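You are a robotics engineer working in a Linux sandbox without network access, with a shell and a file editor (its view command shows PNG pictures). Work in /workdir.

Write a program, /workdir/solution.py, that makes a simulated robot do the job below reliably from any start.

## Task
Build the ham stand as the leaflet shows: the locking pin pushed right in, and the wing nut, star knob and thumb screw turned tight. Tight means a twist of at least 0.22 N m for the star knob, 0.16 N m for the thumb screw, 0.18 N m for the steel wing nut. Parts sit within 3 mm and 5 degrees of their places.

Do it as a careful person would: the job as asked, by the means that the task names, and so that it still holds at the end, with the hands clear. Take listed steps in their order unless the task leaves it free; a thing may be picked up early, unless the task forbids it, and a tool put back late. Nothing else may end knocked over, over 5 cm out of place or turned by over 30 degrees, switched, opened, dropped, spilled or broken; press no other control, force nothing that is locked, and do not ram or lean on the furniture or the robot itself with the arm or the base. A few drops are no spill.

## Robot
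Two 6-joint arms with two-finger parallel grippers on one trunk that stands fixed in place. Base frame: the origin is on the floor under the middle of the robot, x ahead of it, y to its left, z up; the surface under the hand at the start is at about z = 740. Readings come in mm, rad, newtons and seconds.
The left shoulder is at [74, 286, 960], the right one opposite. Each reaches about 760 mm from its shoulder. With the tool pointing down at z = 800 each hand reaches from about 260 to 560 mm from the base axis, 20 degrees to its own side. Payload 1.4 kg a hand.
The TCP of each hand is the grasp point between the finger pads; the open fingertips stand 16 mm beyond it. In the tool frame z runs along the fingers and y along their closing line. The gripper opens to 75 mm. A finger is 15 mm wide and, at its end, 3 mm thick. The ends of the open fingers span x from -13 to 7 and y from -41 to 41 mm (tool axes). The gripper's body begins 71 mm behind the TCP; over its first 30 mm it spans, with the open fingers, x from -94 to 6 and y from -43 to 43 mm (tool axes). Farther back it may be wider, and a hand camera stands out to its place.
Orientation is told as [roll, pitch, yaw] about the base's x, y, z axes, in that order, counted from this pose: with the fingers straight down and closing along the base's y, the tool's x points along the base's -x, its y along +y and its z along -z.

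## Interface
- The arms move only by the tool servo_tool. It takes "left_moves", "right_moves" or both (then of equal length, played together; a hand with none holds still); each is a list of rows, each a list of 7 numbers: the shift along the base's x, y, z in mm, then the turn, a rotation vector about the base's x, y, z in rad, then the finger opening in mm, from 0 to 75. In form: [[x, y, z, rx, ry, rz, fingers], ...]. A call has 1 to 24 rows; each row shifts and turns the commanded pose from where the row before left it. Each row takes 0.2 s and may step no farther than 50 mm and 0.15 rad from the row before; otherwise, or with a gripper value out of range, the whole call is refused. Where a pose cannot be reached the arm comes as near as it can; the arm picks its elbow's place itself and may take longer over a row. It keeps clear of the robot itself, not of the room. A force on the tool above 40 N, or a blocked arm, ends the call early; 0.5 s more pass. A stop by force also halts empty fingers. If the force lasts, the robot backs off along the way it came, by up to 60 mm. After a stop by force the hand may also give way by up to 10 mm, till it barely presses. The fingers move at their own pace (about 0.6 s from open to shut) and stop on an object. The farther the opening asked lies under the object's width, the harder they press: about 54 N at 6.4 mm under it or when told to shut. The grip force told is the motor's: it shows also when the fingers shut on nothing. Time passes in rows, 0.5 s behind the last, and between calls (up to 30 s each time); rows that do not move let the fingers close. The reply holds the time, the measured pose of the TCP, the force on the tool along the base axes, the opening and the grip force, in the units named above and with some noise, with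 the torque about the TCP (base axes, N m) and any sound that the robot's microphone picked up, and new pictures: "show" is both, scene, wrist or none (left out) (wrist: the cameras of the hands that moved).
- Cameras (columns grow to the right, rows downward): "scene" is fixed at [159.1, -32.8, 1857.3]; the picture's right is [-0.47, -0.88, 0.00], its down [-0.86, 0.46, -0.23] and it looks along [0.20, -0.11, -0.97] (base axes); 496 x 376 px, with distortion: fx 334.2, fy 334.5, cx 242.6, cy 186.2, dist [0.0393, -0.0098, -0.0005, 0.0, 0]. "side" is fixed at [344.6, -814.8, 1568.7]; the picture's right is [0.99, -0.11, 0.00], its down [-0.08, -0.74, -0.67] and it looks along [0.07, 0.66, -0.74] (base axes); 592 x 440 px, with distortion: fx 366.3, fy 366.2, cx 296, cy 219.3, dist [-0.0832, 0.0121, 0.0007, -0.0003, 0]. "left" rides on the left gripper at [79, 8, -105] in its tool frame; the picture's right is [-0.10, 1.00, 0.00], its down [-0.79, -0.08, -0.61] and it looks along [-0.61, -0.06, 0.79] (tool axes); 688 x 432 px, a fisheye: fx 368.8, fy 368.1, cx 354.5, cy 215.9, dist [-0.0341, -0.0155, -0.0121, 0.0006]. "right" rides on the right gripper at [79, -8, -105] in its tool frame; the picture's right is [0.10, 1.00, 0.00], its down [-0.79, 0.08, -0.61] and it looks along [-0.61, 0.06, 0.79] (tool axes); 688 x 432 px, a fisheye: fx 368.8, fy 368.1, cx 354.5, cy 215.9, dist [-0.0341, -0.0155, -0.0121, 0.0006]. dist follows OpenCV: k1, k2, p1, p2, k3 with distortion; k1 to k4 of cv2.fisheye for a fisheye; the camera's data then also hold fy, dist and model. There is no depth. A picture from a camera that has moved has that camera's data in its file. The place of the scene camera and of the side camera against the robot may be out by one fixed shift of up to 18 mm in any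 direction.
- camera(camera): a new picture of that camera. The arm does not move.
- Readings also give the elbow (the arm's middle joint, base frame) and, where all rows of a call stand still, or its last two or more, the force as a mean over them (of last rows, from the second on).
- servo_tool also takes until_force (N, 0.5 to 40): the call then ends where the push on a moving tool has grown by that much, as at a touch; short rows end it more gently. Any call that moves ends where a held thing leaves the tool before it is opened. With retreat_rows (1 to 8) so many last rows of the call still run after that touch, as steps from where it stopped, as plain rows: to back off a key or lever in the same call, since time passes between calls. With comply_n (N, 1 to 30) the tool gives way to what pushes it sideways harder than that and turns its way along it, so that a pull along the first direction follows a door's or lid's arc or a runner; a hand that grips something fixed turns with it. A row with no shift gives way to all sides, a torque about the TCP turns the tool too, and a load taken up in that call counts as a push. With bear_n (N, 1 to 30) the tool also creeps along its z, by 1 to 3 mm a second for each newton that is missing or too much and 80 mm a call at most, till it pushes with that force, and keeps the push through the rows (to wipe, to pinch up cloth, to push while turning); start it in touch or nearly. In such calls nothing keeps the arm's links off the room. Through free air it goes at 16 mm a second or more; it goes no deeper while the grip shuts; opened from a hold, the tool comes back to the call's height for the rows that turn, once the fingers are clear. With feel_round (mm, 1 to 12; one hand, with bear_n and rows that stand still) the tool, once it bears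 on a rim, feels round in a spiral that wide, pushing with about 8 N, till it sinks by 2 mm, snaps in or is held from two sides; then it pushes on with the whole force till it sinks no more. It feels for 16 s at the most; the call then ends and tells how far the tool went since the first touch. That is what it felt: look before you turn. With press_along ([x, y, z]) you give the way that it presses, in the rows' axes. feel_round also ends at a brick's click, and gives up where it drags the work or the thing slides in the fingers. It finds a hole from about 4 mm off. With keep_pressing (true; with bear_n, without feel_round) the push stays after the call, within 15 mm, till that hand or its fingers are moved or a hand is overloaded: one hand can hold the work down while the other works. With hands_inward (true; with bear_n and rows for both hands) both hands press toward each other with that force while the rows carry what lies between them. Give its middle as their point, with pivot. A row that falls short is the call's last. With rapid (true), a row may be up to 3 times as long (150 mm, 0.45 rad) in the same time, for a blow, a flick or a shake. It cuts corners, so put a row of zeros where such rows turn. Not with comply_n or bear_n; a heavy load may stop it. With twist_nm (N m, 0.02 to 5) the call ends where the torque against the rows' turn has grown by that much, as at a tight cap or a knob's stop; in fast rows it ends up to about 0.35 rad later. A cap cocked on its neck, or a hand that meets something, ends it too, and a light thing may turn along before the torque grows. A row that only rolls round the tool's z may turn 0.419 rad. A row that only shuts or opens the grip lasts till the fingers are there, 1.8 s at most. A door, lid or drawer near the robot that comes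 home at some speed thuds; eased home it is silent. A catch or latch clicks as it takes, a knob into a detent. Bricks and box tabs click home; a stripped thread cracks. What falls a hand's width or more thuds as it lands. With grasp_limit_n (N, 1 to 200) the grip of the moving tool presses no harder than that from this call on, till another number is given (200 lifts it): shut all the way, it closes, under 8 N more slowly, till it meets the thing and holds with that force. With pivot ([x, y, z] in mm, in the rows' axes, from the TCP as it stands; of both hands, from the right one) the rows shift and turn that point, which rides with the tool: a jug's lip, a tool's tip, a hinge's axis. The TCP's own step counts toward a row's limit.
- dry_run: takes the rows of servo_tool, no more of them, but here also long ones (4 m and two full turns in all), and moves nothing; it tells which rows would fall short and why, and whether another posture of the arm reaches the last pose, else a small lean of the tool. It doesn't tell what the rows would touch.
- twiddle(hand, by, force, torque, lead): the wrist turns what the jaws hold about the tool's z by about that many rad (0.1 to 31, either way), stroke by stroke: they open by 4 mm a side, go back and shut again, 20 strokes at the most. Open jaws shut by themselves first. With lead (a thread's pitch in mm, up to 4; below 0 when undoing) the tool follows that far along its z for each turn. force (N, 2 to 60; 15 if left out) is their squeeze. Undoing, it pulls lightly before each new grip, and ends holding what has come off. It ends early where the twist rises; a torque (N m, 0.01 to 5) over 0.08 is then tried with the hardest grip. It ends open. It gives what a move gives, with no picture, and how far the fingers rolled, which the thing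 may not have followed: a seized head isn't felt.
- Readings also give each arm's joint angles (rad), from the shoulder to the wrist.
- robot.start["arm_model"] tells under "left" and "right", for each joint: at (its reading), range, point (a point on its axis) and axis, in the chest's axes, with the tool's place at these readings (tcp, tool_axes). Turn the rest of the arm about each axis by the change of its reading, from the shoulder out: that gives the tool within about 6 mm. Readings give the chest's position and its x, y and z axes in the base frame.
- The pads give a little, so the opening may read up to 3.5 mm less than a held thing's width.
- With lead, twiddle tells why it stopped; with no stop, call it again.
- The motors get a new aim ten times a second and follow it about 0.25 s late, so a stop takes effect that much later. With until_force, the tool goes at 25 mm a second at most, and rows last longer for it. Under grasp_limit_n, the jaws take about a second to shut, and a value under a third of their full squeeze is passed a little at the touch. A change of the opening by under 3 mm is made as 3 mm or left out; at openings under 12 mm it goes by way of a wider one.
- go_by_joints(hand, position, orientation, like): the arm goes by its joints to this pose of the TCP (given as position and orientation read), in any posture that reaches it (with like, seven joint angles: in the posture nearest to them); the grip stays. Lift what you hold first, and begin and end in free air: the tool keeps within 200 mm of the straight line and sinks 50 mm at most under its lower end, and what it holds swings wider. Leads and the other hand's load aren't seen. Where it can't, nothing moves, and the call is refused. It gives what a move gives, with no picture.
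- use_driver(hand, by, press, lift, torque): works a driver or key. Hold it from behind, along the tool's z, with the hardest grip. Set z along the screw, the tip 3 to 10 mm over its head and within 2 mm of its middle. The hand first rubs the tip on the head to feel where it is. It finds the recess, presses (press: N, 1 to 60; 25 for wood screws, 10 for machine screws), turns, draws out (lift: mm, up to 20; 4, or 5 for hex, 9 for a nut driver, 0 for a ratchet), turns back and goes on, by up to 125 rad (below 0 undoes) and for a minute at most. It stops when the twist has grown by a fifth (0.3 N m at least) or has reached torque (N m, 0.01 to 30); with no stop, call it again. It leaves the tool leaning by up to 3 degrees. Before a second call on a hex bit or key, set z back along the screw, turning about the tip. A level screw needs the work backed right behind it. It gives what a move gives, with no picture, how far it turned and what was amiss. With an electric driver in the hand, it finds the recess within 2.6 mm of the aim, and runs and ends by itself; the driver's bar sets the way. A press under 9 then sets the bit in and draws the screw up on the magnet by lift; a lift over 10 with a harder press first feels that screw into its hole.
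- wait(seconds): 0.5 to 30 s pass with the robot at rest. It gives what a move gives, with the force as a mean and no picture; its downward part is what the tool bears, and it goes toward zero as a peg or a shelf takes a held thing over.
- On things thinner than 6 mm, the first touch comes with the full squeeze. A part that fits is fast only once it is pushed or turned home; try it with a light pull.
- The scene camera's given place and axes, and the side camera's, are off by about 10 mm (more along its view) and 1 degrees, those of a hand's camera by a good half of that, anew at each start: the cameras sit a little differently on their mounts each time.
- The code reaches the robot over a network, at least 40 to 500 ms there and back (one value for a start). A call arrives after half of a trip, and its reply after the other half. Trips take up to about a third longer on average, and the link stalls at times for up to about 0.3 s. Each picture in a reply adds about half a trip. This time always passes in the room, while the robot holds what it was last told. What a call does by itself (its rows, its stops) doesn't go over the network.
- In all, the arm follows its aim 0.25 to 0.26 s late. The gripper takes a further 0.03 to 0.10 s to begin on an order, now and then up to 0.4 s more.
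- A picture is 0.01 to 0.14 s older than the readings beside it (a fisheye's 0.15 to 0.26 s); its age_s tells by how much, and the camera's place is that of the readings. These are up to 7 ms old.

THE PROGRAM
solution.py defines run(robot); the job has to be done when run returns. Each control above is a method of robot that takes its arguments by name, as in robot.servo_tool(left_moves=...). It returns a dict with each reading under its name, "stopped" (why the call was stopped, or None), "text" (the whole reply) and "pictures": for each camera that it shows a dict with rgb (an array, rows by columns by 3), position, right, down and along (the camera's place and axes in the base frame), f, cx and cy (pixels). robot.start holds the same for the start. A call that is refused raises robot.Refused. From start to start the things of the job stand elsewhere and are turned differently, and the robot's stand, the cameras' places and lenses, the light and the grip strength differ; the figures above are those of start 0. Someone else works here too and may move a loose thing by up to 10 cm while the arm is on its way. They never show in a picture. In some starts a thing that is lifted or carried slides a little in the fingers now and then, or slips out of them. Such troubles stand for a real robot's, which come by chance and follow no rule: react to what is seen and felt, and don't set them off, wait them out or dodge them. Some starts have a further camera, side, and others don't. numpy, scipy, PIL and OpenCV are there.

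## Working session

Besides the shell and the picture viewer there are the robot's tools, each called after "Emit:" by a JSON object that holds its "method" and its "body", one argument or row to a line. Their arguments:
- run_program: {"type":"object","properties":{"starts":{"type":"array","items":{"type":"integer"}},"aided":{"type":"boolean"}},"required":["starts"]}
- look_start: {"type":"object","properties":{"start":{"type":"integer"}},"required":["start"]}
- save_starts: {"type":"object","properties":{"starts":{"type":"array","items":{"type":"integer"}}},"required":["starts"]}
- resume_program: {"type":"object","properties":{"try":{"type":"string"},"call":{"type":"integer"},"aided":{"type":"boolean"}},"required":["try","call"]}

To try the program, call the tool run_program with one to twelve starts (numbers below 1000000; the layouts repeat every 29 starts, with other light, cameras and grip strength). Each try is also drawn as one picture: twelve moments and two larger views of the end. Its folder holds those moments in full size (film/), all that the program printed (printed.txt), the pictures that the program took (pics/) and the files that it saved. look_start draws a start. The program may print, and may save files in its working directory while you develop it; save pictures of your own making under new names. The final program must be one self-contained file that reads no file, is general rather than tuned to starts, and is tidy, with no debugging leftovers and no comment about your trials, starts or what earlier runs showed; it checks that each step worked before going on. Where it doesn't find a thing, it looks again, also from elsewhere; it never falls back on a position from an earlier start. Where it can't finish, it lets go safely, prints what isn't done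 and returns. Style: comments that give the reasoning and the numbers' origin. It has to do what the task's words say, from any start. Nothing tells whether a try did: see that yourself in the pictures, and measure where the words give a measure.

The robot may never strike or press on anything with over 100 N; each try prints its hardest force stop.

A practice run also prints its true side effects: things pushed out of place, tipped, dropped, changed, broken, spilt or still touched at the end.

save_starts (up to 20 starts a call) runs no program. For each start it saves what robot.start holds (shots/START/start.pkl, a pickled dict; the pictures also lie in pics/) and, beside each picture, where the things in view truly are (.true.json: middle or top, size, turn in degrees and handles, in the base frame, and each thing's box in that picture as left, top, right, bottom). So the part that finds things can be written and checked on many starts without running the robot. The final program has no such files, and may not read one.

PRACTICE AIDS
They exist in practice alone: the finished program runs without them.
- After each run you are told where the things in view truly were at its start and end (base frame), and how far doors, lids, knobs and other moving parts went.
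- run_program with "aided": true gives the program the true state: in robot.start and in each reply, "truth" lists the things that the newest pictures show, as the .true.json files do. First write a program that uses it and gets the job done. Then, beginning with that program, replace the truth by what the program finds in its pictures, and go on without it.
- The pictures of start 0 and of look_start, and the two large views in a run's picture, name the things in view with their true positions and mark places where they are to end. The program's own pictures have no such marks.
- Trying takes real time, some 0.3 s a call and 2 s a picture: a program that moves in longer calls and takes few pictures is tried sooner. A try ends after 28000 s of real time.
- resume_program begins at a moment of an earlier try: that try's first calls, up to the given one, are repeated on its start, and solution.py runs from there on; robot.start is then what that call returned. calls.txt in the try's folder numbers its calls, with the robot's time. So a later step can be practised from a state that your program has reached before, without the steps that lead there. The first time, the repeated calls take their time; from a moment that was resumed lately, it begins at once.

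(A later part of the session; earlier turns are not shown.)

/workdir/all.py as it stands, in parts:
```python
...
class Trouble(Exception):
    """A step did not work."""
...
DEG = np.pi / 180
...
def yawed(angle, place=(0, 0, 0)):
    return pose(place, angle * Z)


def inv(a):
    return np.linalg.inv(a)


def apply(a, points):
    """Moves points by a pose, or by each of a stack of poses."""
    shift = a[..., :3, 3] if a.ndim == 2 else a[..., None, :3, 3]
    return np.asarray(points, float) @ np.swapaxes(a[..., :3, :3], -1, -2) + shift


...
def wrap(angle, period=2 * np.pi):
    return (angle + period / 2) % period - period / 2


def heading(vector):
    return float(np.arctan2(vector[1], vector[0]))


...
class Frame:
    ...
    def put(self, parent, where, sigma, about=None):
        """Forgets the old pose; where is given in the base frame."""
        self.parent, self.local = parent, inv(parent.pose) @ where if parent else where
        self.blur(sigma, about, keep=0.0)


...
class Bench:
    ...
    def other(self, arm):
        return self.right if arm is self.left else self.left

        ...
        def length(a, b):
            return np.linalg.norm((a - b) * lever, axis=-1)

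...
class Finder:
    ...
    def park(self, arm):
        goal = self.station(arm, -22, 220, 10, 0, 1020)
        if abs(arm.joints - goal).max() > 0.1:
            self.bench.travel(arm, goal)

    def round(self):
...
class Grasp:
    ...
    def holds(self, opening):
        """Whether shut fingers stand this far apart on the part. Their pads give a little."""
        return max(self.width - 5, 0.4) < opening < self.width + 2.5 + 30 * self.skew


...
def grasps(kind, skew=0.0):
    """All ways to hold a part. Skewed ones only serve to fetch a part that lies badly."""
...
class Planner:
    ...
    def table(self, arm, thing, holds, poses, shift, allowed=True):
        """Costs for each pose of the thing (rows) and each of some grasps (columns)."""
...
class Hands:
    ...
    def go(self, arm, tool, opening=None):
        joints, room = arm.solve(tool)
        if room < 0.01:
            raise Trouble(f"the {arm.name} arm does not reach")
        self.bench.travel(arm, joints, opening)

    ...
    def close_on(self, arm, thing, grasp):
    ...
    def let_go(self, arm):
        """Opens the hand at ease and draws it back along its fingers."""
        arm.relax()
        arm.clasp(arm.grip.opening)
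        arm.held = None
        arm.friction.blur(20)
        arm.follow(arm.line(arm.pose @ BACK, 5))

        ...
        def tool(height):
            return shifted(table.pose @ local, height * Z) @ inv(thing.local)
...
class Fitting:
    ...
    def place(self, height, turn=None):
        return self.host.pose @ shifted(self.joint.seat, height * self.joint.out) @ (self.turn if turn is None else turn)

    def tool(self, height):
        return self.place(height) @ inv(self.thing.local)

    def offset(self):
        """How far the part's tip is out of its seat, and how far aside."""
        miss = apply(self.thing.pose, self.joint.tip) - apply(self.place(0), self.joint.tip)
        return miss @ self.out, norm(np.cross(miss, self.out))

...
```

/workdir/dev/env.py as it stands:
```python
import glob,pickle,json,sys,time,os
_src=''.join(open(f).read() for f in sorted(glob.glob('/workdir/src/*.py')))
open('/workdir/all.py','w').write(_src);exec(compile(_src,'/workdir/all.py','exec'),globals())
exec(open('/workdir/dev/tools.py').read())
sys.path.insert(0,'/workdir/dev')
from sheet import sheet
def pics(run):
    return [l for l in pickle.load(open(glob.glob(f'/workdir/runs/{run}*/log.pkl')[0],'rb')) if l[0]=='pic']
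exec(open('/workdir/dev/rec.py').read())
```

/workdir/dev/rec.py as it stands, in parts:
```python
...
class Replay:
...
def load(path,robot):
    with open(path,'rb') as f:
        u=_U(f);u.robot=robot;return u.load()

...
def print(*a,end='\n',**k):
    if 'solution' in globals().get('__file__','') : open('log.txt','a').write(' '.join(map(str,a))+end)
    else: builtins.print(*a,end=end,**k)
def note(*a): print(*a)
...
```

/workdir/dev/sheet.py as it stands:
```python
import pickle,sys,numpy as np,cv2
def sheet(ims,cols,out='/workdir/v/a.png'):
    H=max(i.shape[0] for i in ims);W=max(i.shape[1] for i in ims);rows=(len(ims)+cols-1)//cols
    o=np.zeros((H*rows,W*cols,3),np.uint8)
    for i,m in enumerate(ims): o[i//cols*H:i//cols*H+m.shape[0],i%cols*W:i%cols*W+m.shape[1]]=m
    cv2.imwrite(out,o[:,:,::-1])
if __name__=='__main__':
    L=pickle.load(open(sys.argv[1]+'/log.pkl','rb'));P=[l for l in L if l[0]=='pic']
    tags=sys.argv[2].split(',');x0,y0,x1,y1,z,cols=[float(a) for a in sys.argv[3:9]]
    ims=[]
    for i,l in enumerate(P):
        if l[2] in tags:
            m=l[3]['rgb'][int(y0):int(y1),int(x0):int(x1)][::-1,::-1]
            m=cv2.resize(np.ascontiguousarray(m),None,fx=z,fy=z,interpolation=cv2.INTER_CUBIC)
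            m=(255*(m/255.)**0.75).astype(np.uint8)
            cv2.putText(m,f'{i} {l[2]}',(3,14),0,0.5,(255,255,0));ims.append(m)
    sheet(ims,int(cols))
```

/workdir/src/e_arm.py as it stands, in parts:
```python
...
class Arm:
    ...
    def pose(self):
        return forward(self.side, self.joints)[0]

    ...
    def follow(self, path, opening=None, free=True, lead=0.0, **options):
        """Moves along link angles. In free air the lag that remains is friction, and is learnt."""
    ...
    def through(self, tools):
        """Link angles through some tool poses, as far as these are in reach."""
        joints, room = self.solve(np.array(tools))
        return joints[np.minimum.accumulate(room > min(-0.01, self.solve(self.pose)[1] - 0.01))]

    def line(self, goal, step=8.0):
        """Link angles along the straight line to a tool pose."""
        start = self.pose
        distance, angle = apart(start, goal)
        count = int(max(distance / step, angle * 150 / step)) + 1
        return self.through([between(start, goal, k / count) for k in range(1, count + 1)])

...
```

```bash
cd /workdir; cat runs/064_start3/log.txt
```

```text
stroke left 109 lean 75 op 33.0 0.0 [7.6 0.4]
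   true yaw -91 top [988.0, 1053.0] board [418.0, -86.0, 772.0] -89.0 turned 0
   asked 109 got 109 calls 2 lagtorque 0.19 [0.0, 0.02, 0.03] 33.0 stop None
stroke left 92 lean 75 op 3.9 0.3 [6.8 0.5]
   true yaw 160 top [988.0, 1053.0] board [418.0, -86.0, 772.0] -89.0 turned 110
   asked 92 got 92 calls 2 lagtorque 0.21 [-0.02, 0.13, 0.04] 3.9 stop None
stroke left 86 lean 75 op 33.0 0.56 [7.1 0.6]
   true yaw 68 top [987.0, 1053.0] board [418.0, -86.0, 772.0] -89.0 turned 201
  [42] STOP stopped in row 9 (left hand): the torque grew by the amount asked; the commanded pose is now the measured one
   at stop: lagtorque 19.97 [0.08, 0.11, -0.03] [-0.8  0.7  0.5]
   asked 86 got 27 calls 3 lagtorque -0.26 [0.08, 0.11, -0.03] 33.0 stop stopped in row 9 (left hand): the torque grew by the amount asked; the commanded pose is now the measured one
stroke left 57 lean 68 op 33.0 0.63 [6.8 0. ]
   true yaw 41 top [987.0, 1053.0] board [418.0, -86.0, 772.0] -89.0 turned 226
   asked 57 got 58 calls 1 lagtorque -0.02 [-0.04, 0.05, 0.06] 33.0 stop None
stroke left 92 lean 68 op 4.2 0.79 [6.5 0. ]
   true yaw -16 top [987.0, 1053.0] board [418.0, -86.0, 772.0] -89.0 turned 285
   asked 92 got 92 calls 2 lagtorque -0.06 [-0.02, 0.06, 0.04] 4.2 stop None
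stroke left 92 lean 75 op 33.0 1.05 [6.3 0.3]
   true yaw -108 top [987.0, 1052.0] board [418.0, -86.0, 772.0] -89.0 turned 378
  [81] STOP stopped in row 10 (left hand): the torque grew by the amount asked; the commanded pose is now the measured one
   at stop: lagtorque 19.54 [0.03, 0.08, -0.05] [-0.3  0.4 -0.5]
   asked 92 got 32 calls 3 lagtorque -0.31 [0.03, 0.08, -0.05] 33.0 stop stopped in row 10 (left hand): the torque grew by the amount asked; the commanded pose is now the measured one
stroke left 57 lean 75 op 32.8 1.14 [7.  1.2]
   true yaw -140 top [986.0, 1052.0] board [418.0, -86.0, 772.0] -89.0 turned 408
   asked 57 got 58 calls 1 lagtorque 0.1 [-0.16, 0.03, 0.09] 32.8 stop None
stroke left 92 lean 75 op 3.9 1.29 [5.8 0. ]
   true yaw 162 top [986.0, 1052.0] board [418.0, -86.0, 772.0] -89.0 turned 466
   asked 92 got 92 calls 2 lagtorque 0.39 [-0.14, 0.04, 0.03] 3.9 stop None
stroke left 92 lean 75 op 33.0 1.55 [5.6 0.3]
   true yaw 71 top [986.0, 1052.0] board [418.0, -86.0, 772.0] -89.0 turned 558
   asked 92 got 92 calls 2 lagtorque 0.31 [-0.03, 0.09, 0.03] 33.0 stop None
stroke left 86 lean 68 op 4.2 1.8 [5.2 0. ]
   true yaw -21 top [986.0, 1051.0] board [418.0, -86.0, 772.0] -89.0 turned 650
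   asked 86 got 86 calls 2 lagtorque 0.11 [-0.04, 0.07, 0.07] 4.2 stop None
stroke left 92 lean 75 op 33.0 2.04 [5. 0.]
   true yaw -107 top [985.0, 1051.0] board [418.0, -86.0, 772.0] -89.0 turned 735
   asked 92 got 91 calls 2 lagtorque 0.43 [-0.02, 0.11, 0.07] 33.0 stop None
stroke left 92 lean 75 op 4.2 2.29 [4.6 0. ]
   true yaw 161 top [985.0, 1051.0] board [418.0, -86.0, 772.0] -89.0 turned 828
   asked 92 got 92 calls 2 lagtorque 0.26 [-0.11, 0.06, 0.07] 4.2 stop None
stroke left 86 lean 68 op 32.8 2.55 [4.4 0. ]
   true yaw 69 top [985.0, 1050.0] board [418.0, -86.0, 772.0] -89.0 turned 920
   asked 86 got 86 calls 2 lagtorque -0.01 [-0.04, 0.04, 0.03] 32.8 stop None
stroke left 92 lean 75 op 4.2 2.79 [4.  0.2]
   true yaw -19 top [985.0, 1050.0] board [418.0, -86.0, 772.0] -89.0 turned 1008
   asked 92 got 92 calls 2 lagtorque 0.38 [-0.04, 0.07, 0.05] 4.2 stop None
stroke left 86 lean 68 op 33.0 3.05 [3.7 0. ]
   true yaw -111 top [984.0, 1050.0] board [418.0, -86.0, 772.0] -89.0 turned 1098
   asked 86 got 86 calls 2 lagtorque 0.11 [-0.03, 0.08, 0.06] 33.0 stop None
stroke left 92 lean 68 op 4.2 3.29 [3.3 0. ]
   true yaw 163 top [984.0, 1049.0] board [418.0, -86.0, 772.0] -89.0 turned 1185
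   asked 92 got 92 calls 2 lagtorque 0.04 [-0.01, 0.07, 0.05] 3.9 stop None
stroke left 92 lean 75 op 33.0 3.55 [3.2 0.3]
   true yaw 71 top [983.0, 1049.0] board [418.0, -86.0, 772.0] -89.0 turned 1278
  [246] STOP stopped in row 11 (left hand): the torque grew by the amount asked; the commanded pose is now the measured one
   at stop: lagtorque 20.28 [0.18, 0.13, -0.07] [-0.5  0.4 -0.5]
   asked 92 got 30 calls 3 lagtorque -0.25 [0.18, 0.13, -0.07] 33.0 stop stopped in row 11 (left hand): the torque grew by the amount asked; the commanded pose is now the measured one
stroke left 57 lean 68 op 32.8 3.63 [3.7 1.7]
   true yaw 42 top [984.0, 1049.0] board [418.0, -86.0, 772.0] -89.0 turned 1306
   asked 57 got 56 calls 1 lagtorque 0.32 [-0.1, 0.06, 0.03] 32.8 stop None
stroke left 97 lean 75 op 4.2 3.79 [2.7 0. ]
   true yaw -16 top [983.0, 1049.0] board [418.0, -86.0, 772.0] -89.0 turned 1364
   asked 97 got 97 calls 2 lagtorque 0.59 [-0.03, 0.07, 0.05] 3.9 stop None
stroke left 86 lean 75 op 33.0 4.06 [3.  0.9]
   true yaw -113 top [983.0, 1049.0] board [418.0, -86.0, 772.0] -89.0 turned 1462
   asked 86 got 86 calls 2 lagtorque 0.4 [-0.01, 0.05, 0.05] 33.0 stop None
stroke left 92 lean 75 op 4.2 4.3 [2.1 0.3]
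   true yaw 159 top [983.0, 1048.0] board [418.0, -86.0, 772.0] -89.0 turned 1550
   asked 92 got 92 calls 2 lagtorque 0.49 [0.02, 0.13, 0.04] 3.9 stop None
stroke left 86 lean 75 op 32.8 4.56 [1.9 0. ]
   true yaw 68 top [982.0, 1048.0] board [418.0, -86.0, 772.0] -89.0 turned 1640
   asked 86 got 86 calls 2 lagtorque 0.39 [-0.02, 0.01, 0.09] 32.8 stop None
stroke left 92 lean 75 op 4.2 4.79 [1.5 0. ]
   true yaw -18 top [982.0, 1047.0] board [418.0, -86.0, 772.0] -89.0 turned 1727
   asked 92 got 91 calls 2 lagtorque 0.44 [-0.1, 0.07, 0.07] 4.2 stop None
stroke left 92 lean 75 op 32.8 5.05 [1.2 0. ]
   true yaw -110 top [982.0, 1047.0] board [418.0, -86.0, 772.0] -89.0 turned 1819
   asked 92 got 92 calls 2 lagtorque 0.48 [-0.04, 0.03, 0.05] 32.8 stop None
stroke left 86 lean 75 op 4.2 5.31 [0.8 0. ]
   true yaw 157 top [981.0, 1047.0] board [418.0, -86.0, 772.0] -89.0 turned 1911
   asked 86 got 86 calls 2 lagtorque 0.58 [-0.01, 0.03, 0.09] 3.9 stop None
stroke left 92 lean 75 op 33.0 5.55 [0.7 0.2]
   true yaw 72 top [981.0, 1047.0] board [418.0, -86.0, 772.0] -89.0 turned 1998
   asked 92 got 92 calls 2 lagtorque 0.36 [-0.05, 0.04, 0.07] 33.0 stop None
stroke left 86 lean 68 op 4.2 5.8 [0.2 0. ]
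   true yaw -20 top [981.0, 1046.0] board [418.0, -86.0, 772.0] -89.0 turned 2088
   asked 43 got 43 calls 1 lagtorque 0.14 [-0.02, -0.01, 0.06] 3.9 stop None
== ck near7 call 1752
stroke left 46 lean 75 op 4.2 5.92 [0.1 0. ]
   true yaw -65 top [981.0, 1046.0] board [418.0, -86.0, 772.0] -89.0 turned 2133
  [412] STOP stopped in row 20 (left hand): the torque grew by the amount asked; the commanded pose is now the measured one
   at stop: lagtorque 6.99 [-0.17, -0.02, 0.59] [ 0.2 -2.   1.3]
   asked 46 got 35 calls 3 lagtorque -0.56 [-0.17, -0.02, 0.59] 4.4 stop stopped in row 20 (left hand): the torque grew by the amount asked; the commanded pose is now the measured one
stroke left 97 lean 68 op 32.8 6.02 [0.  0.5]
   true yaw -91 top [980.0, 1046.0] board [418.0, -86.0, 772.0] -89.0 turned 2163
  [429] STOP stopped in row 6 (left hand): the torque grew by the amount asked; the commanded pose is now the measured one
   at stop: lagtorque 20.77 [0.17, -0.01, 0.38] [-0.7  2.1 -0.4]
   asked 63 got 6 calls 3 lagtorque -0.21 [0.17, -0.01, 0.38] 32.8 stop stopped in row 6 (left hand): the torque grew by the amount asked; the commanded pose is now the measured one
stroke left 97 lean 75 op 33.0 6.02 [0.6 0.8]
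   true yaw -90 top [980.0, 1046.0] board [418.0, -86.0, 772.0] -89.0 turned 2161
   asked 63 got 63 calls 1 lagtorque 0.08 [-0.04, 0.11, 0.08] 4.2 stop None
close_on:1829 < grip:2122 < stroke:2309 < run:2327 < run:2301 Trouble('the thumb screw is not where it was')
calls 450 pics 0 real 604 robot 561 clock 3821.1
```

```bash
cd /workdir; export OMP_NUM_THREADS=1; cat dev/m14.py; tail -22 runs/060_start3/log.txt | cut -c1-400; grep -l "wing\|nut" runs/0[45]*/log.txt | head -20
```

```text
def strokes(W,robot,pitch,limit,leanw=.5,n0=20):
    th=W.thing;H=W.hands;B=W.bench;holds=W.holds();total=0;data=[]
    for n in range(n0):
        opts=[(min(r,3.3)-leanw*g.tool[2,2],r,a,g) for a in ([W.arm] if n else B.arms) for g,r in zip(holds,W.runs(a,holds))];_,run,arm,g=max(opts,key=lambda o:o[0]);W.arm=arm
        if n==0: W.finder.park(B.other(arm))
        H.close_on(arm,th,g);h,a=W.state();print('stroke',n,arm.name,'run',round(run/DEG),'lean',round(np.arccos(-g.tool[2,2])/DEG),'h',round(h,2),'a',round(a/DEG),'op',arm.opening,tr(robot,th.kind)[-62:])
        check(W,f'shut{n}')
        start=arm.pose;c=th.pose[:3,3];t=0;tq=0;line='';got=0
        while t<run-.05 and tq<limit and t-got<.35:
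            ts=np.linspace(t,min(t+(.06 if tq>.2 else .25),run),4)[1:];t=ts[-1]
            path=arm.through([shifted(turned(start,c,-u*W.out),-u/2/np.pi*pitch*W.out) for u in ts]);way=arm.commands(path)[1]
            arm.follow(path,free=False)
            got=(-rotvec(arm.pose[:3,:3]@start[:3,:3].T)@W.out+1)%(2*np.pi)-1
            th.put(W.host,W.place(h-got/2/np.pi*pitch,yawed(a-got)),[.05,.05,.1,.002,.002,.1])
            tq=W.torque(way);r=robot.last;T=np.array(r[arm.name+'_torque']);Ta=T+np.cross(arm.pose[:3,3]-c,arm.force)/1000
            data.append((n,t,got,tq,W.raw,Ta,arm.force,way,arm.motors,arm.command,arm.opening))
            line+=f' {tq:.2f}/{-W.raw[5]:.2f}/{Ta[2]:.2f}'
            if tq>.2: print(f'    t {t:.2f} lag {t-got:.3f} tq {tq:.2f} raw {W.raw} read {Ta[2]:.2f} op {arm.opening}',[l for l in r['text'].splitlines() if 'sound' in l or 'hear' in l])
        total+=got;print('  ',round(total/2/np.pi,3),line if n<2 or tq>.2 else '');pickle.dump(data,open('data.pkl','wb'))
        H.let_go(arm)
        if tq>limit or t-got>.35: break
    H.watch(arm,W.host,th);print('  after',np.round(W.state()[0],2),round(wrap(W.state()[1]-a+got)/DEG,1),tr(robot,th.kind),tr(robot,ARM),robot.truth['stand board'])
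@guarded
def run(robot):
    W=resume(robot,'059_start3','done5');B=W.bench;spy(B,False);F=W.finder;th=W.thing
    W.__class__=Screwing;W.joint=JOINTS[5];W.helper=None
    th.put(W.host,W.place(7.5,yawed(W.state()[1])),[.2,.2,.2,.002,.002,.05])
    shots=[]
    for rise in (10,30,70): shots+=F.close_looks(apply(th.pose,KNOB.skin),2,(th,),rise*DEG)
    for s in shots:
        with s.revisit(): B.scan(s.arm,s.view,[W.host,B.things[ARM]]);s.seen=inv(s.arm.camera.pose)@th.pose
    save_shots(F,shots,robot.truth)
    strokes(W,robot,1.25,.9);check(W,'tight5')
stroke 15 right run 120 lean 8 h 4.95 a -13 op 34.1 in board [147.   -0.6 207. ] yaw 77 tilt 1 foot [935.0, 959.0]
== ck shut15 call 1153
   5.369 
stroke 16 right run 120 lean 15 h 4.1 a -133 op 34.1 n board [147.   -0.6 206. ] yaw -43 tilt 1 foot [934.0, 958.0]
== ck shut16 call 1173
   5.703 
stroke 17 right run 120 lean 8 h 3.8 a 107 op 34.1  board [147.    0.4 206. ] yaw -163 tilt 1 foot [934.0, 958.0]
== ck shut17 call 1194
    t 2.00 lag 0.019 tq 0.24 raw [-1.316  0.386  0.702 -0.131 -0.514 -0.236] read 0.22 op 34.1 []
    t 2.06 lag 0.024 tq 0.29 raw [-1.144 -0.453  0.3    0.095 -0.462 -0.292] read 0.30 op 34.1 []
   6.027  0.07/0.07/0.06 0.13/0.12/0.09 0.07/0.06/0.04 0.08/0.08/0.04 0.06/0.08/0.03 0.08/0.08/0.06 0.09/0.08/0.07 0.24/0.24/0.22 0.29/0.29/0.30
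stroke 18 right run 120 lean 8 h 3.54 a -10 op 33.8 in board [147.    0.4 206. ] yaw 80 tilt 1 foot [934.0, 957.0]
== ck shut18 call 1219
    t 0.25 lag 0.066 tq 0.65 raw [-3.934  3.66   2.496 -1.006 -0.953 -0.662] read 0.55 op 34.1 []
    t 0.31 lag 0.071 tq 0.71 raw [-4.392  3.336  2.584 -0.939 -1.053 -0.713] read 0.66 op 34.1 []
    t 0.37 lag 0.083 tq 0.80 raw [-4.017  2.677  2.225 -0.771 -0.965 -0.81 ] read 0.77 op 34.1 []
    t 0.43 lag 0.089 tq 0.88 raw [-1.781 -1.21   0.007  0.285 -0.354 -0.861] read 0.84 op 34.1 []
    t 0.49 lag 0.101 tq 0.97 raw [ 0.072 -2.958 -1.116  0.762  0.133 -0.954] read 0.94 op 34.1 []
   6.089  0.65/0.66/0.55 0.71/0.71/0.66 0.80/0.81/0.77 0.88/0.86/0.84 0.97/0.95/0.94
  after 3.57 2.3 star knob in board [148.   -0.6 206. ] yaw 59 tilt 1 foot [934.0, 958.0] wooden arm in board [108.    0.1 183. ] yaw -1 tilt 1 foot [912.0, 935.0] {'name': 'stand board', 'centre': [418.0, -86.0, 772.0], 'size': [400.0, 160.0, 64.0], 'yaw': -89.0, 'tilt': 0, 'foot_top_z': [740.0, 804.0]}
== ck tight5 call 1228
calls 424 pics 0 real 504 robot 462 clock 2571.9
```

```bash
cd /workdir; export OMP_NUM_THREADS=1; cat > dev/q4.py <<'E'
from env import *
# wrench z readings after every gripped move
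robot=Replay(sys.argv[1]+'*');line=''
for i,(n,kw,r) in enumerate(robot.all):
    for s in('left','right'):
        if s+'_moves' in kw:
            rows=np.array(kw[s+'_moves']);t=rows[:,5].sum()/DEG
            if rows[0,6]==0 and r[s+'_opening']>2 and abs(t)>1: line+=f" {t:.0f}:{r[s+'_torque'][2]:.2f}"
            elif rows[0,6]>0 and line: print(i,s[0],line[-190:]);line=''
E
python dev/q4.py 060 | tail -22; for r in 041 042 043 044 045 046 047 048 049 050; do echo $r; python dev/q4.py $r 2>/dev/null| tail -4; done
```

```text
39 r  -16:0.04 -14:0.08 -14:0.05 -14:0.07 -14:0.03 -14:0.06 -14:0.02 -14:0.07 -14:0.06 -3:0.07 1:0.04
61 r  -14:0.05 -14:0.08 -14:0.07 -14:0.05 -14:0.02 -14:0.06 -14:0.06 -14:0.06 -6:0.05
82 r  -14:0.08 -14:0.08 -14:0.04 -14:0.07 -14:0.09 -14:0.07 -14:0.12 -14:0.01 -6:0.06
103 r  -15:0.07 -14:0.08 -14:0.08 -14:0.07 -14:0.11 -14:0.04 -14:0.08 -14:0.03 -6:0.04
124 r  -15:0.04 -14:0.07 -14:0.07 -14:0.07 -14:0.08 -14:0.09 -14:0.07 -14:0.09 -6:0.07
146 r  -15:0.06 -14:0.05 -14:0.04 -14:0.05 -14:0.08 -14:0.02 -14:0.05 -14:0.05 -6:0.05
168 r  -15:0.07 -14:0.10 -14:0.05 -14:0.06 -14:0.08 -14:0.11 -14:0.06 -14:0.04 -6:0.10
190 r  -15:0.07 -14:0.06 -14:0.07 -14:0.09 -14:0.07 -14:0.07 -14:0.06 -14:0.03 -6:0.06
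213 r  -14:0.09 -14:0.08 -14:0.06 -14:0.09 -14:0.06 -14:0.06 -14:0.02 -14:0.05 -6:0.05
234 r  -15:0.04 -14:0.12 -14:0.05 -14:0.05 -14:0.08 -14:0.05 -14:0.03 -14:0.09 -6:0.03
254 r  -15:0.07 -14:0.06 -14:0.03 -14:0.12 -14:0.05 -14:0.09 -14:0.08 -14:0.04 -6:0.07
276 r  -14:0.07 -14:0.04 -14:0.05 -14:0.06 -14:0.04 -14:0.03 -14:0.09 -14:0.06 -7:0.06 1:0.06
297 r  -15:0.08 -14:0.03 -14:0.05 -14:0.06 -14:0.05 -14:0.06 -14:0.08 -14:0.08 -6:0.06
317 r  -15:0.05 -14:0.04 -14:0.04 -14:0.04 -14:0.05 -14:0.01 -14:0.08 -14:0.06 -6:0.04 1:0.05
337 r  -15:0.05 -14:0.06 -14:0.08 -14:0.05 -14:0.07 -14:0.05 -14:0.03 -14:0.02 -6:0.08
359 r  -15:0.11 -14:0.07 -14:0.02 -14:0.09 -14:0.07 -14:0.05 -14:0.06 -14:0.03 -6:0.10 1:0.03
379 r  -15:0.09 -14:0.13 -14:0.08 -14:0.05 -14:0.07 -14:0.06 -14:0.08 -14:0.05 -6:0.07
400 r  -15:0.06 -14:0.09 -14:0.04 -14:0.05 -14:0.04 -14:0.07 -14:0.08 -14:0.22 -3:0.31 3:0.10
421 r  -16:0.55 -3:0.66 -3:0.77 -3:0.84 -3:0.94 7:0.18
041
042
26 r  78:0.03 107:-0.04 43:-0.05 -1:-0.03 1:-0.04 -2:0.06
043
044
27 r  86:-0.02 104:-0.04 37:-0.05
045
22 r  52:-0.04 14:-0.05 -1:0.00 -1:0.05
046
047
048
049
050
23 r  67:-0.01
```

```bash
cd /workdir; export OMP_NUM_THREADS=1; for r in 032 033 034 035 036 037 038; do echo $r; python dev/q4.py $r 2>/dev/null| tail -7; done; python dev/q4.py 064 | tail -5; python - <<'E'
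import pickle
L=pickle.load(open('/workdir/runs/064_start3/rec.pkl','rb'))
for i in (412,413,414,429,446,447): print(i,L[i][0],L[i][2]['text'][:900],'\n')
E
```

```text
032
033
18 r  -58:0.07 -21:0.08
36 r  -59:0.02 -57:0.08 -56:0.05 -8:0.07
59 r  -58:0.07 -57:0.08 -56:0.02 -8:0.08
83 r  -59:0.08 -57:0.05 -56:0.07 -8:0.06
108 r  -58:0.03 -57:0.02 -56:0.05 -8:0.07
126 r  -59:0.02 -57:0.06 -56:0.06 -8:0.07
145 r  -58:0.03 -57:0.05 -56:0.04 -8:0.03
034
14 r  -133:0.04 -45:0.07
27 r  -133:-0.07 1:-0.05
035
036
15 r  -134:0.03 -39:0.04
35 r  -134:0.05 -51:0.07
53 r  -133:0.02 -45:0.06 1:-0.01
73 r  -133:0.01 -51:0.05 1:-0.04
118 r 6:0.02 -6:0.04 -6:0.05 -6:0.08 -6:0.04 -5:0.07 -6:0.05 -5:0.06 -7:0.06 -5:0.08 -5:0.06 -7:0.03 -5:0.07 -5:0.05 -7:0.07 -6:0.11 -6:0.06 -6:0.05 -6:0.03 -5:0.03 -6:0.08 -6:0.00 -6:0.06 2:-0.01
184 r 2:0.46 -1:0.40 -1:0.46 -1:0.45 -1:0.49 -1:0.51 -1:0.53 -1:0.55 -1:0.54 -1:0.55 -1:0.59 -1:0.62 -1:0.59 -1:0.63 -1:0.62 -1:0.67 -1:0.67 -1:0.60 -1:0.59 -1:0.48 -1:0.46 -1:0.42 -1:0.38 3:-0.06
037
038
34 l  -6:0.02 -1:-0.01 1:-0.03
94 l  -67:0.03 -76:0.02 1:0.05 -2:0.01 2:-0.02 -1:0.18
388 l  -91:0.08 -2:0.07
403 l  -43:0.06 1:0.02
416 l  -46:0.59
433 l  -64:0.38
446 l  -63:0.08
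412 servo_tool clock: 3755.8
left_position: [433.7, -145.6, 1036.8]
left_orientation: [-0.15, -1.337, -1.614]
left_ft_force: [0.1, -1.4, 0.7]
left_torque: [-0.17, -0.02, 0.59]
left_opening: 4.4
left_gripper_force: 55.5
left_joint angles: [0.634, 0.679, 0.0, 1.178, 0.223, 0.49, -0.422]
left_elbow: [210.1, 190.0, 1166.1]
right_position: [261.9, -383.1, 1017.2]
right_orientation: [-0.014, -0.145, -0.363]
right_ft_force: [0.6, 0.4, 0.4]
right_torque: [0.0, 0.01, -0.02]
right_opening: 49.9
right_gripper_force: 0.1
right_joint angles: [-0.379, -0.161, 0.0, 1.81, 1.347, 1.583, -0.014]
right_elbow: [40.0, -292.2, 1221.1]
left joints allow a turn about the tool's z of: [1.571, -2.443]
chest position: [0.0, -0.0, 960.1]
chest axes: [[1.0, 0.0, 0.0001], [0.0, 1.0, 0.0], [-0.0001, 0.0, 1.0]]
stopped in row 20 (left hand): the torque grew by the amount asked; the commanded pose is now the measured one 

413 wait clock: 3756.9
left_position: [434.0, -146.1, 1036.9]
left_orientation: [-0.174, -1.335, -1.583]
left_ft_force: [0.2, -2.0, 1.3]
left_mean force: [0.46, -2.31, 1.27]
left_torque: [-0.21, 0.06, 0.6]
left_opening: 4.4
left_gripper_force: 54.8
left_joint angles: [0.634, 0.679, 0.0, 1.18, 0.218, 0.497, -0.41]
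left_elbow: [208.9, 190.0, 1166.0]
right_position: [261.8, -383.1, 1017.2]
right_orientation: [-0.014, -0.145, -0.363]
right_ft_force: [-0.4, -0.5, 0.2]
right_mean force: [0.03, 0.11, 0.29]
right_torque: [0.0, 0.0, 0.0]
right_opening: 49.9
right_gripper_force: 0.0
right_joint angles: [-0.379, -0.161, 0.0, 1.81, 1.347, 1.583, -0.014]
right_elbow: [39.0, -291.8, 1220.8]
chest position: [0.0, -0.0, 960.1]
chest axes: [[1.0, 0.0, 0.0001], [0.0, 1.0, 0.0], [-0.0001, 0.0, 1.0]] 

414 go_by_joints clock: 3757.7
left_position: [433.9, -146.4, 1036.9]
left_orientation: [-0.183, -1.333, -1.573]
left_ft_force: [-0.9, -1.2, 0.5]
left_torque: [-0.14, -0.05, 0.54]
left_opening: 4.4
left_gripper_force: 54.6
left_joint angles: [0.635, 0.679, 0.0, 1.178, 0.218, 0.499, -0.407]
left_elbow: [208.9, 190.0, 1166.0]
right_position: [261.8, -383.1, 1017.2]
right_orientation: [-0.014, -0.145, -0.363]
right_ft_force: [0.4, 0.1, -0.9]
right_torque: [0.03, 0.04, 0.02]
right_opening: 49.9
right_gripper_force: 0.0
right_joint angles: [-0.379, -0.161, 0.0, 1.81, 1.347, 1.583, -0.014]
right_elbow: [39.0, -291.8, 1220.8]
chest position: [0.0, -0.0, 960.1]
chest axes: [[1.0, 0.0, 0.0001], [0.0, 1.0, 0.0], [-0.0001, 0.0, 1.0]] 

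429 servo_tool clock: 3785.0
left_position: [425.6, -143.5, 1035.0]
left_orientation: [-0.049, -1.139, -0.136]
left_ft_force: [-1.7, 2.3, -0.4]
left_torque: [0.17, -0.01, 0.38]
left_opening: 32.8
left_gripper_force: 55.6
left_joint angles: [1.058, 0.588, 0.0, 1.192, 0.407, 2.335, 0.478]
left_elbow: [141.9, 155.0, 1180.0]
right_position: [261.8, -383.1, 1017.2]
right_orientation: [-0.014, -0.145, -0.363]
right_ft_force: [1.2, 0.0, -0.3]
right_torque: [0.0, -0.03, 0.02]
right_opening: 49.9
right_gripper_force: 0.0
right_joint angles: [-0.379, -0.161, 0.0, 1.81, 1.347, 1.583, -0.014]
right_elbow: [39.0, -291.8, 1220.8]
left joints allow a turn about the tool's z of: [2.618, -1.571]
chest position: [0.1, -0.1, 960.1]
chest axes: [[1.0, 0.0, 0.0], [0.0, 1.0, 0.0001], [0.0, -0.0001, 1.0]]
stopped in row 6 (left hand): the torque grew by the amount asked; the commanded pose is now the measured one 

446 servo_tool clock: 3815.0
left_position: [428.7, -145.7, 1035.9]
left_orientation: [-0.023, -1.276, -1.117]
left_ft_force: [-0.9, 0.8, -0.9]
left_mean force: [-0.61, 0.38, -0.59]
left_torque: [-0.01, -0.03, 0.0]
left_opening: 49.7
left_gripper_force: 0.1
left_joint angles: [0.792, 0.396, 0.0, 1.632, -0.147, 1.237, -0.098]
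left_elbow: [146.0, 213.0, 1203.0]
right_position: [261.8, -383.1, 1017.2]
right_orientation: [-0.014, -0.145, -0.363]
right_ft_force: [0.2, -0.1, -0.5]
right_mean force: [0.0, -0.23, 0.04]
right_torque: [0.0, -0.01, 0.01]
right_opening: 49.9
right_gripper_force: 0.0
right_joint angles: [-0.379, -0.161, 0.0, 1.81, 1.347, 1.583, -0.014]
right_elbow: [39.0, -291.8, 1220.8]
left joints allow a turn about the tool's z of: [1.92, -2.094]
chest position: [0.1, -0.0, 960.1]
chest axes: [[1.0, 0.0, 0.0], [0.0, 1.0, 0.0], [0.0, 0.0, 1.0]] 

447 servo_tool clock: 3818.1
left_position: [411.8, -111.7, 1050.8]
left_orientation: [0.007, -1.283, -1.146]
left_ft_force: [2.1, -2.4, 0.5]
left_torque: [-0.06, -0.04, 0.04]
left_opening: 49.7
left_gripper_force: 0.1
left_joint angles: [0.764, 0.25, 0.0, 1.773, -0.141, 1.211, -0.113]
left_elbow: [121.0, 240.8, 1216.0]
right_position: [261.8, -383.1, 1017.2]
right_orientation: [-0.014, -0.145, -0.363]
right_ft_force: [-1.0, 0.7, 0.3]
right_torque: [-0.02, -0.02, 0.03]
right_opening: 49.9
right_gripper_force: 0.1
right_joint angles: [-0.379, -0.161, 0.0, 1.81, 1.347, 1.583, -0.014]
right_elbow: [39.0, -291.8, 1220.8]
left joints allow a turn about the tool's z of: [1.92, -2.094]
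chest position: [0.1, -0.0, 960.1]
chest axes: [[1.0, 0.0, 0.0], [0.0, 1.0, 0.0], [0.0, 0.0, 1.0]] 
```

```bash
cd /workdir; export OMP_NUM_THREADS=1; cp -r src old/src_ctx7; cat > src/k_threads.py <<'E'


# ------------------------------------------------------------------ threads

class Screwing(Fitting):
    """Turns a part down its thread, stroke by stroke. Its angle counts from its host's x; it falls as the part tightens."""

    LENGTH = 6 * 2 * np.pi  # from where a thread takes to its seat; measured, and the same for all three

    def __init__(self, hands, joint):
        super().__init__(hands, joint)
        level = joint.kind.pinches[0][0][2]
        # Grips on the part's widest level, from above or aside.
        self.holds = [grasp for grasp in grasps(joint.kind)
                      if grasp.depth == 5 and grasp.tool[2, 2] < 0.01 and abs(apply(grasp.tool, 5 * Z)[2] - level) < 1]
        self.start = self.turned = self.free = 0.0
        self.idle = [0.06]  # N m that the reading shows while the thread runs free

    def angle(self):
        return heading((inv(self.host.pose) @ self.thing.pose)[:3, 0])

    def goal(self):
        return self.after(0)

    def after(self, turn):
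        """The part's pose after so much more of a turn."""
        return self.place(self.joint.thread * max(1 - (self.turned + turn) / self.LENGTH, 0), yawed(self.angle() - turn))

    def release(self):
        super().release()
        self.start, self.turned, self.free = self.angle(), 0.0, self.LENGTH - 0.8

    def runs(self, arm):
        """For each grip, how far the arm can turn the part from where it is, and let go."""
        runs = np.full(len(self.holds), -np.inf)
        for turn in np.arange(0, np.clip(self.LENGTH + 0.7 - self.turned, 0.7, 3.3), 0.1):
            going = (runs > turn - 0.15) | (turn == 0)
            runs[self.hands.planner.table(arm, self.thing, self.holds, [self.after(turn)], 0 * Z, going)[0] < 3] = turn
        return runs

    def twist(self):
        """The torque in N m with which the part resists."""
        arm = self.arm
        return (arm.torque + np.cross(arm.pose[:3, 3] - self.thing.pose[:3, 3], arm.force) / 1000) @ self.out

    def grip(self):
        """Takes hold for the longest stroke and gives its length.

        It prefers the same hand, upright fingers, and a paddle's faces to its edges, off which the pads slide at 0.4 to 0.6 N m.
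        """
        options = [(run - 0.5 * grasp.tool[2, 2] - grasp.cost - 0.15 * (grasp.width > 10) + 0.4 * (arm is self.arm), run, arm, grasp)
                   for arm in self.bench.arms for grasp, run in zip(self.holds, self.runs(arm)) if run > 0.15]
        if not options:
            raise Trouble(f"no hand can turn the {self.joint.kind.name}")
        _, run, self.arm, grasp = max(options, key=lambda option: option[0])
        self.finder.park(self.bench.other(self.arm))
        self.hands.close_on(self.arm, self.thing, grasp, ((0, 1.3),))
        self.turned += wrap(self.start - self.turned - self.angle())
        note('stroke', self.arm.name, round(run / DEG), 'lean', round(np.arccos(-grasp.tool[2, 2]) / DEG), 'op', self.arm.opening, round(self.turned / 2 / np.pi, 2), np.round(self.offset(), 1), end='')
        return run

    def stroke(self):
        """Turns the part as far as one grip goes; tells whether it has come tight."""
        run = self.grip()
        arm, grip, asked, got, twists = self.arm, inv(self.after(0)) @ self.arm.pose, 0.0, 0.0, [0.0]
        tight = False
        while asked < run - 0.02 and not tight:
            # On its seat the twist grows by 0.7 to 1.4 N m a rad, so the steps there are short.
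            step = 0.04 if twists[-1] > 0.08 else max(self.free - self.turned, 0.12)
            turns = np.linspace(asked, min(asked + step, run), int(min(step, run) / 0.09) + 3)[1:]
            path, asked = arm.through([self.after(turn - got) @ grip for turn in turns]), turns[-1]
            stopped = arm.follow(path, free=False, twist_nm=0.3)
            turn = -heading((inv(self.after(0)) @ arm.pose @ inv(grip))[:3, 0])
            self.thing.put(self.host, self.after(turn), [0.05, 0.05, 0.1, 0.002, 0.002, 0.08])
            self.turned, got = self.turned + turn, got + turn
            if not arm.grip.holds(arm.opening):
                self.free = 0.0
                raise Trouble(f"the pads have slid off the {self.joint.kind.name}")
            twists.append(self.twist() - np.median(self.idle))
            if step > 0.5:
                self.idle.append(self.twist())
            # Two readings in a row must pass the mark by four times their noise.
            tight = min(twists[-2:]) > self.joint.tight + 0.08
            if stopped or len(path) < len(turns):
                self.free *= twists[-1] < 0.15
                break
        note('   ', np.round(twists[1:], 2), arm.opening)
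        self.hands.let_go(arm)
        self.host.jolt()
        return tight

    def finish(self):
        self.helper = None
        for _ in range(120):
            if self.stroke():
                self.thing.put(self.host, self.after(self.LENGTH), [0.1, 0.1, 0.5, 0.002, 0.002, 0.05])
                return
            if self.turned > 1.5 * self.LENGTH:
                break
        raise Trouble(f"the {self.joint.kind.name} does not come tight")
E
grep -n "tighten\|\.push()" src/*.py
```

```text
src/k_threads.py:6:    """Turns a part down its thread, stroke by stroke. Its angle counts from its host's x; it falls as the part tightens."""
```

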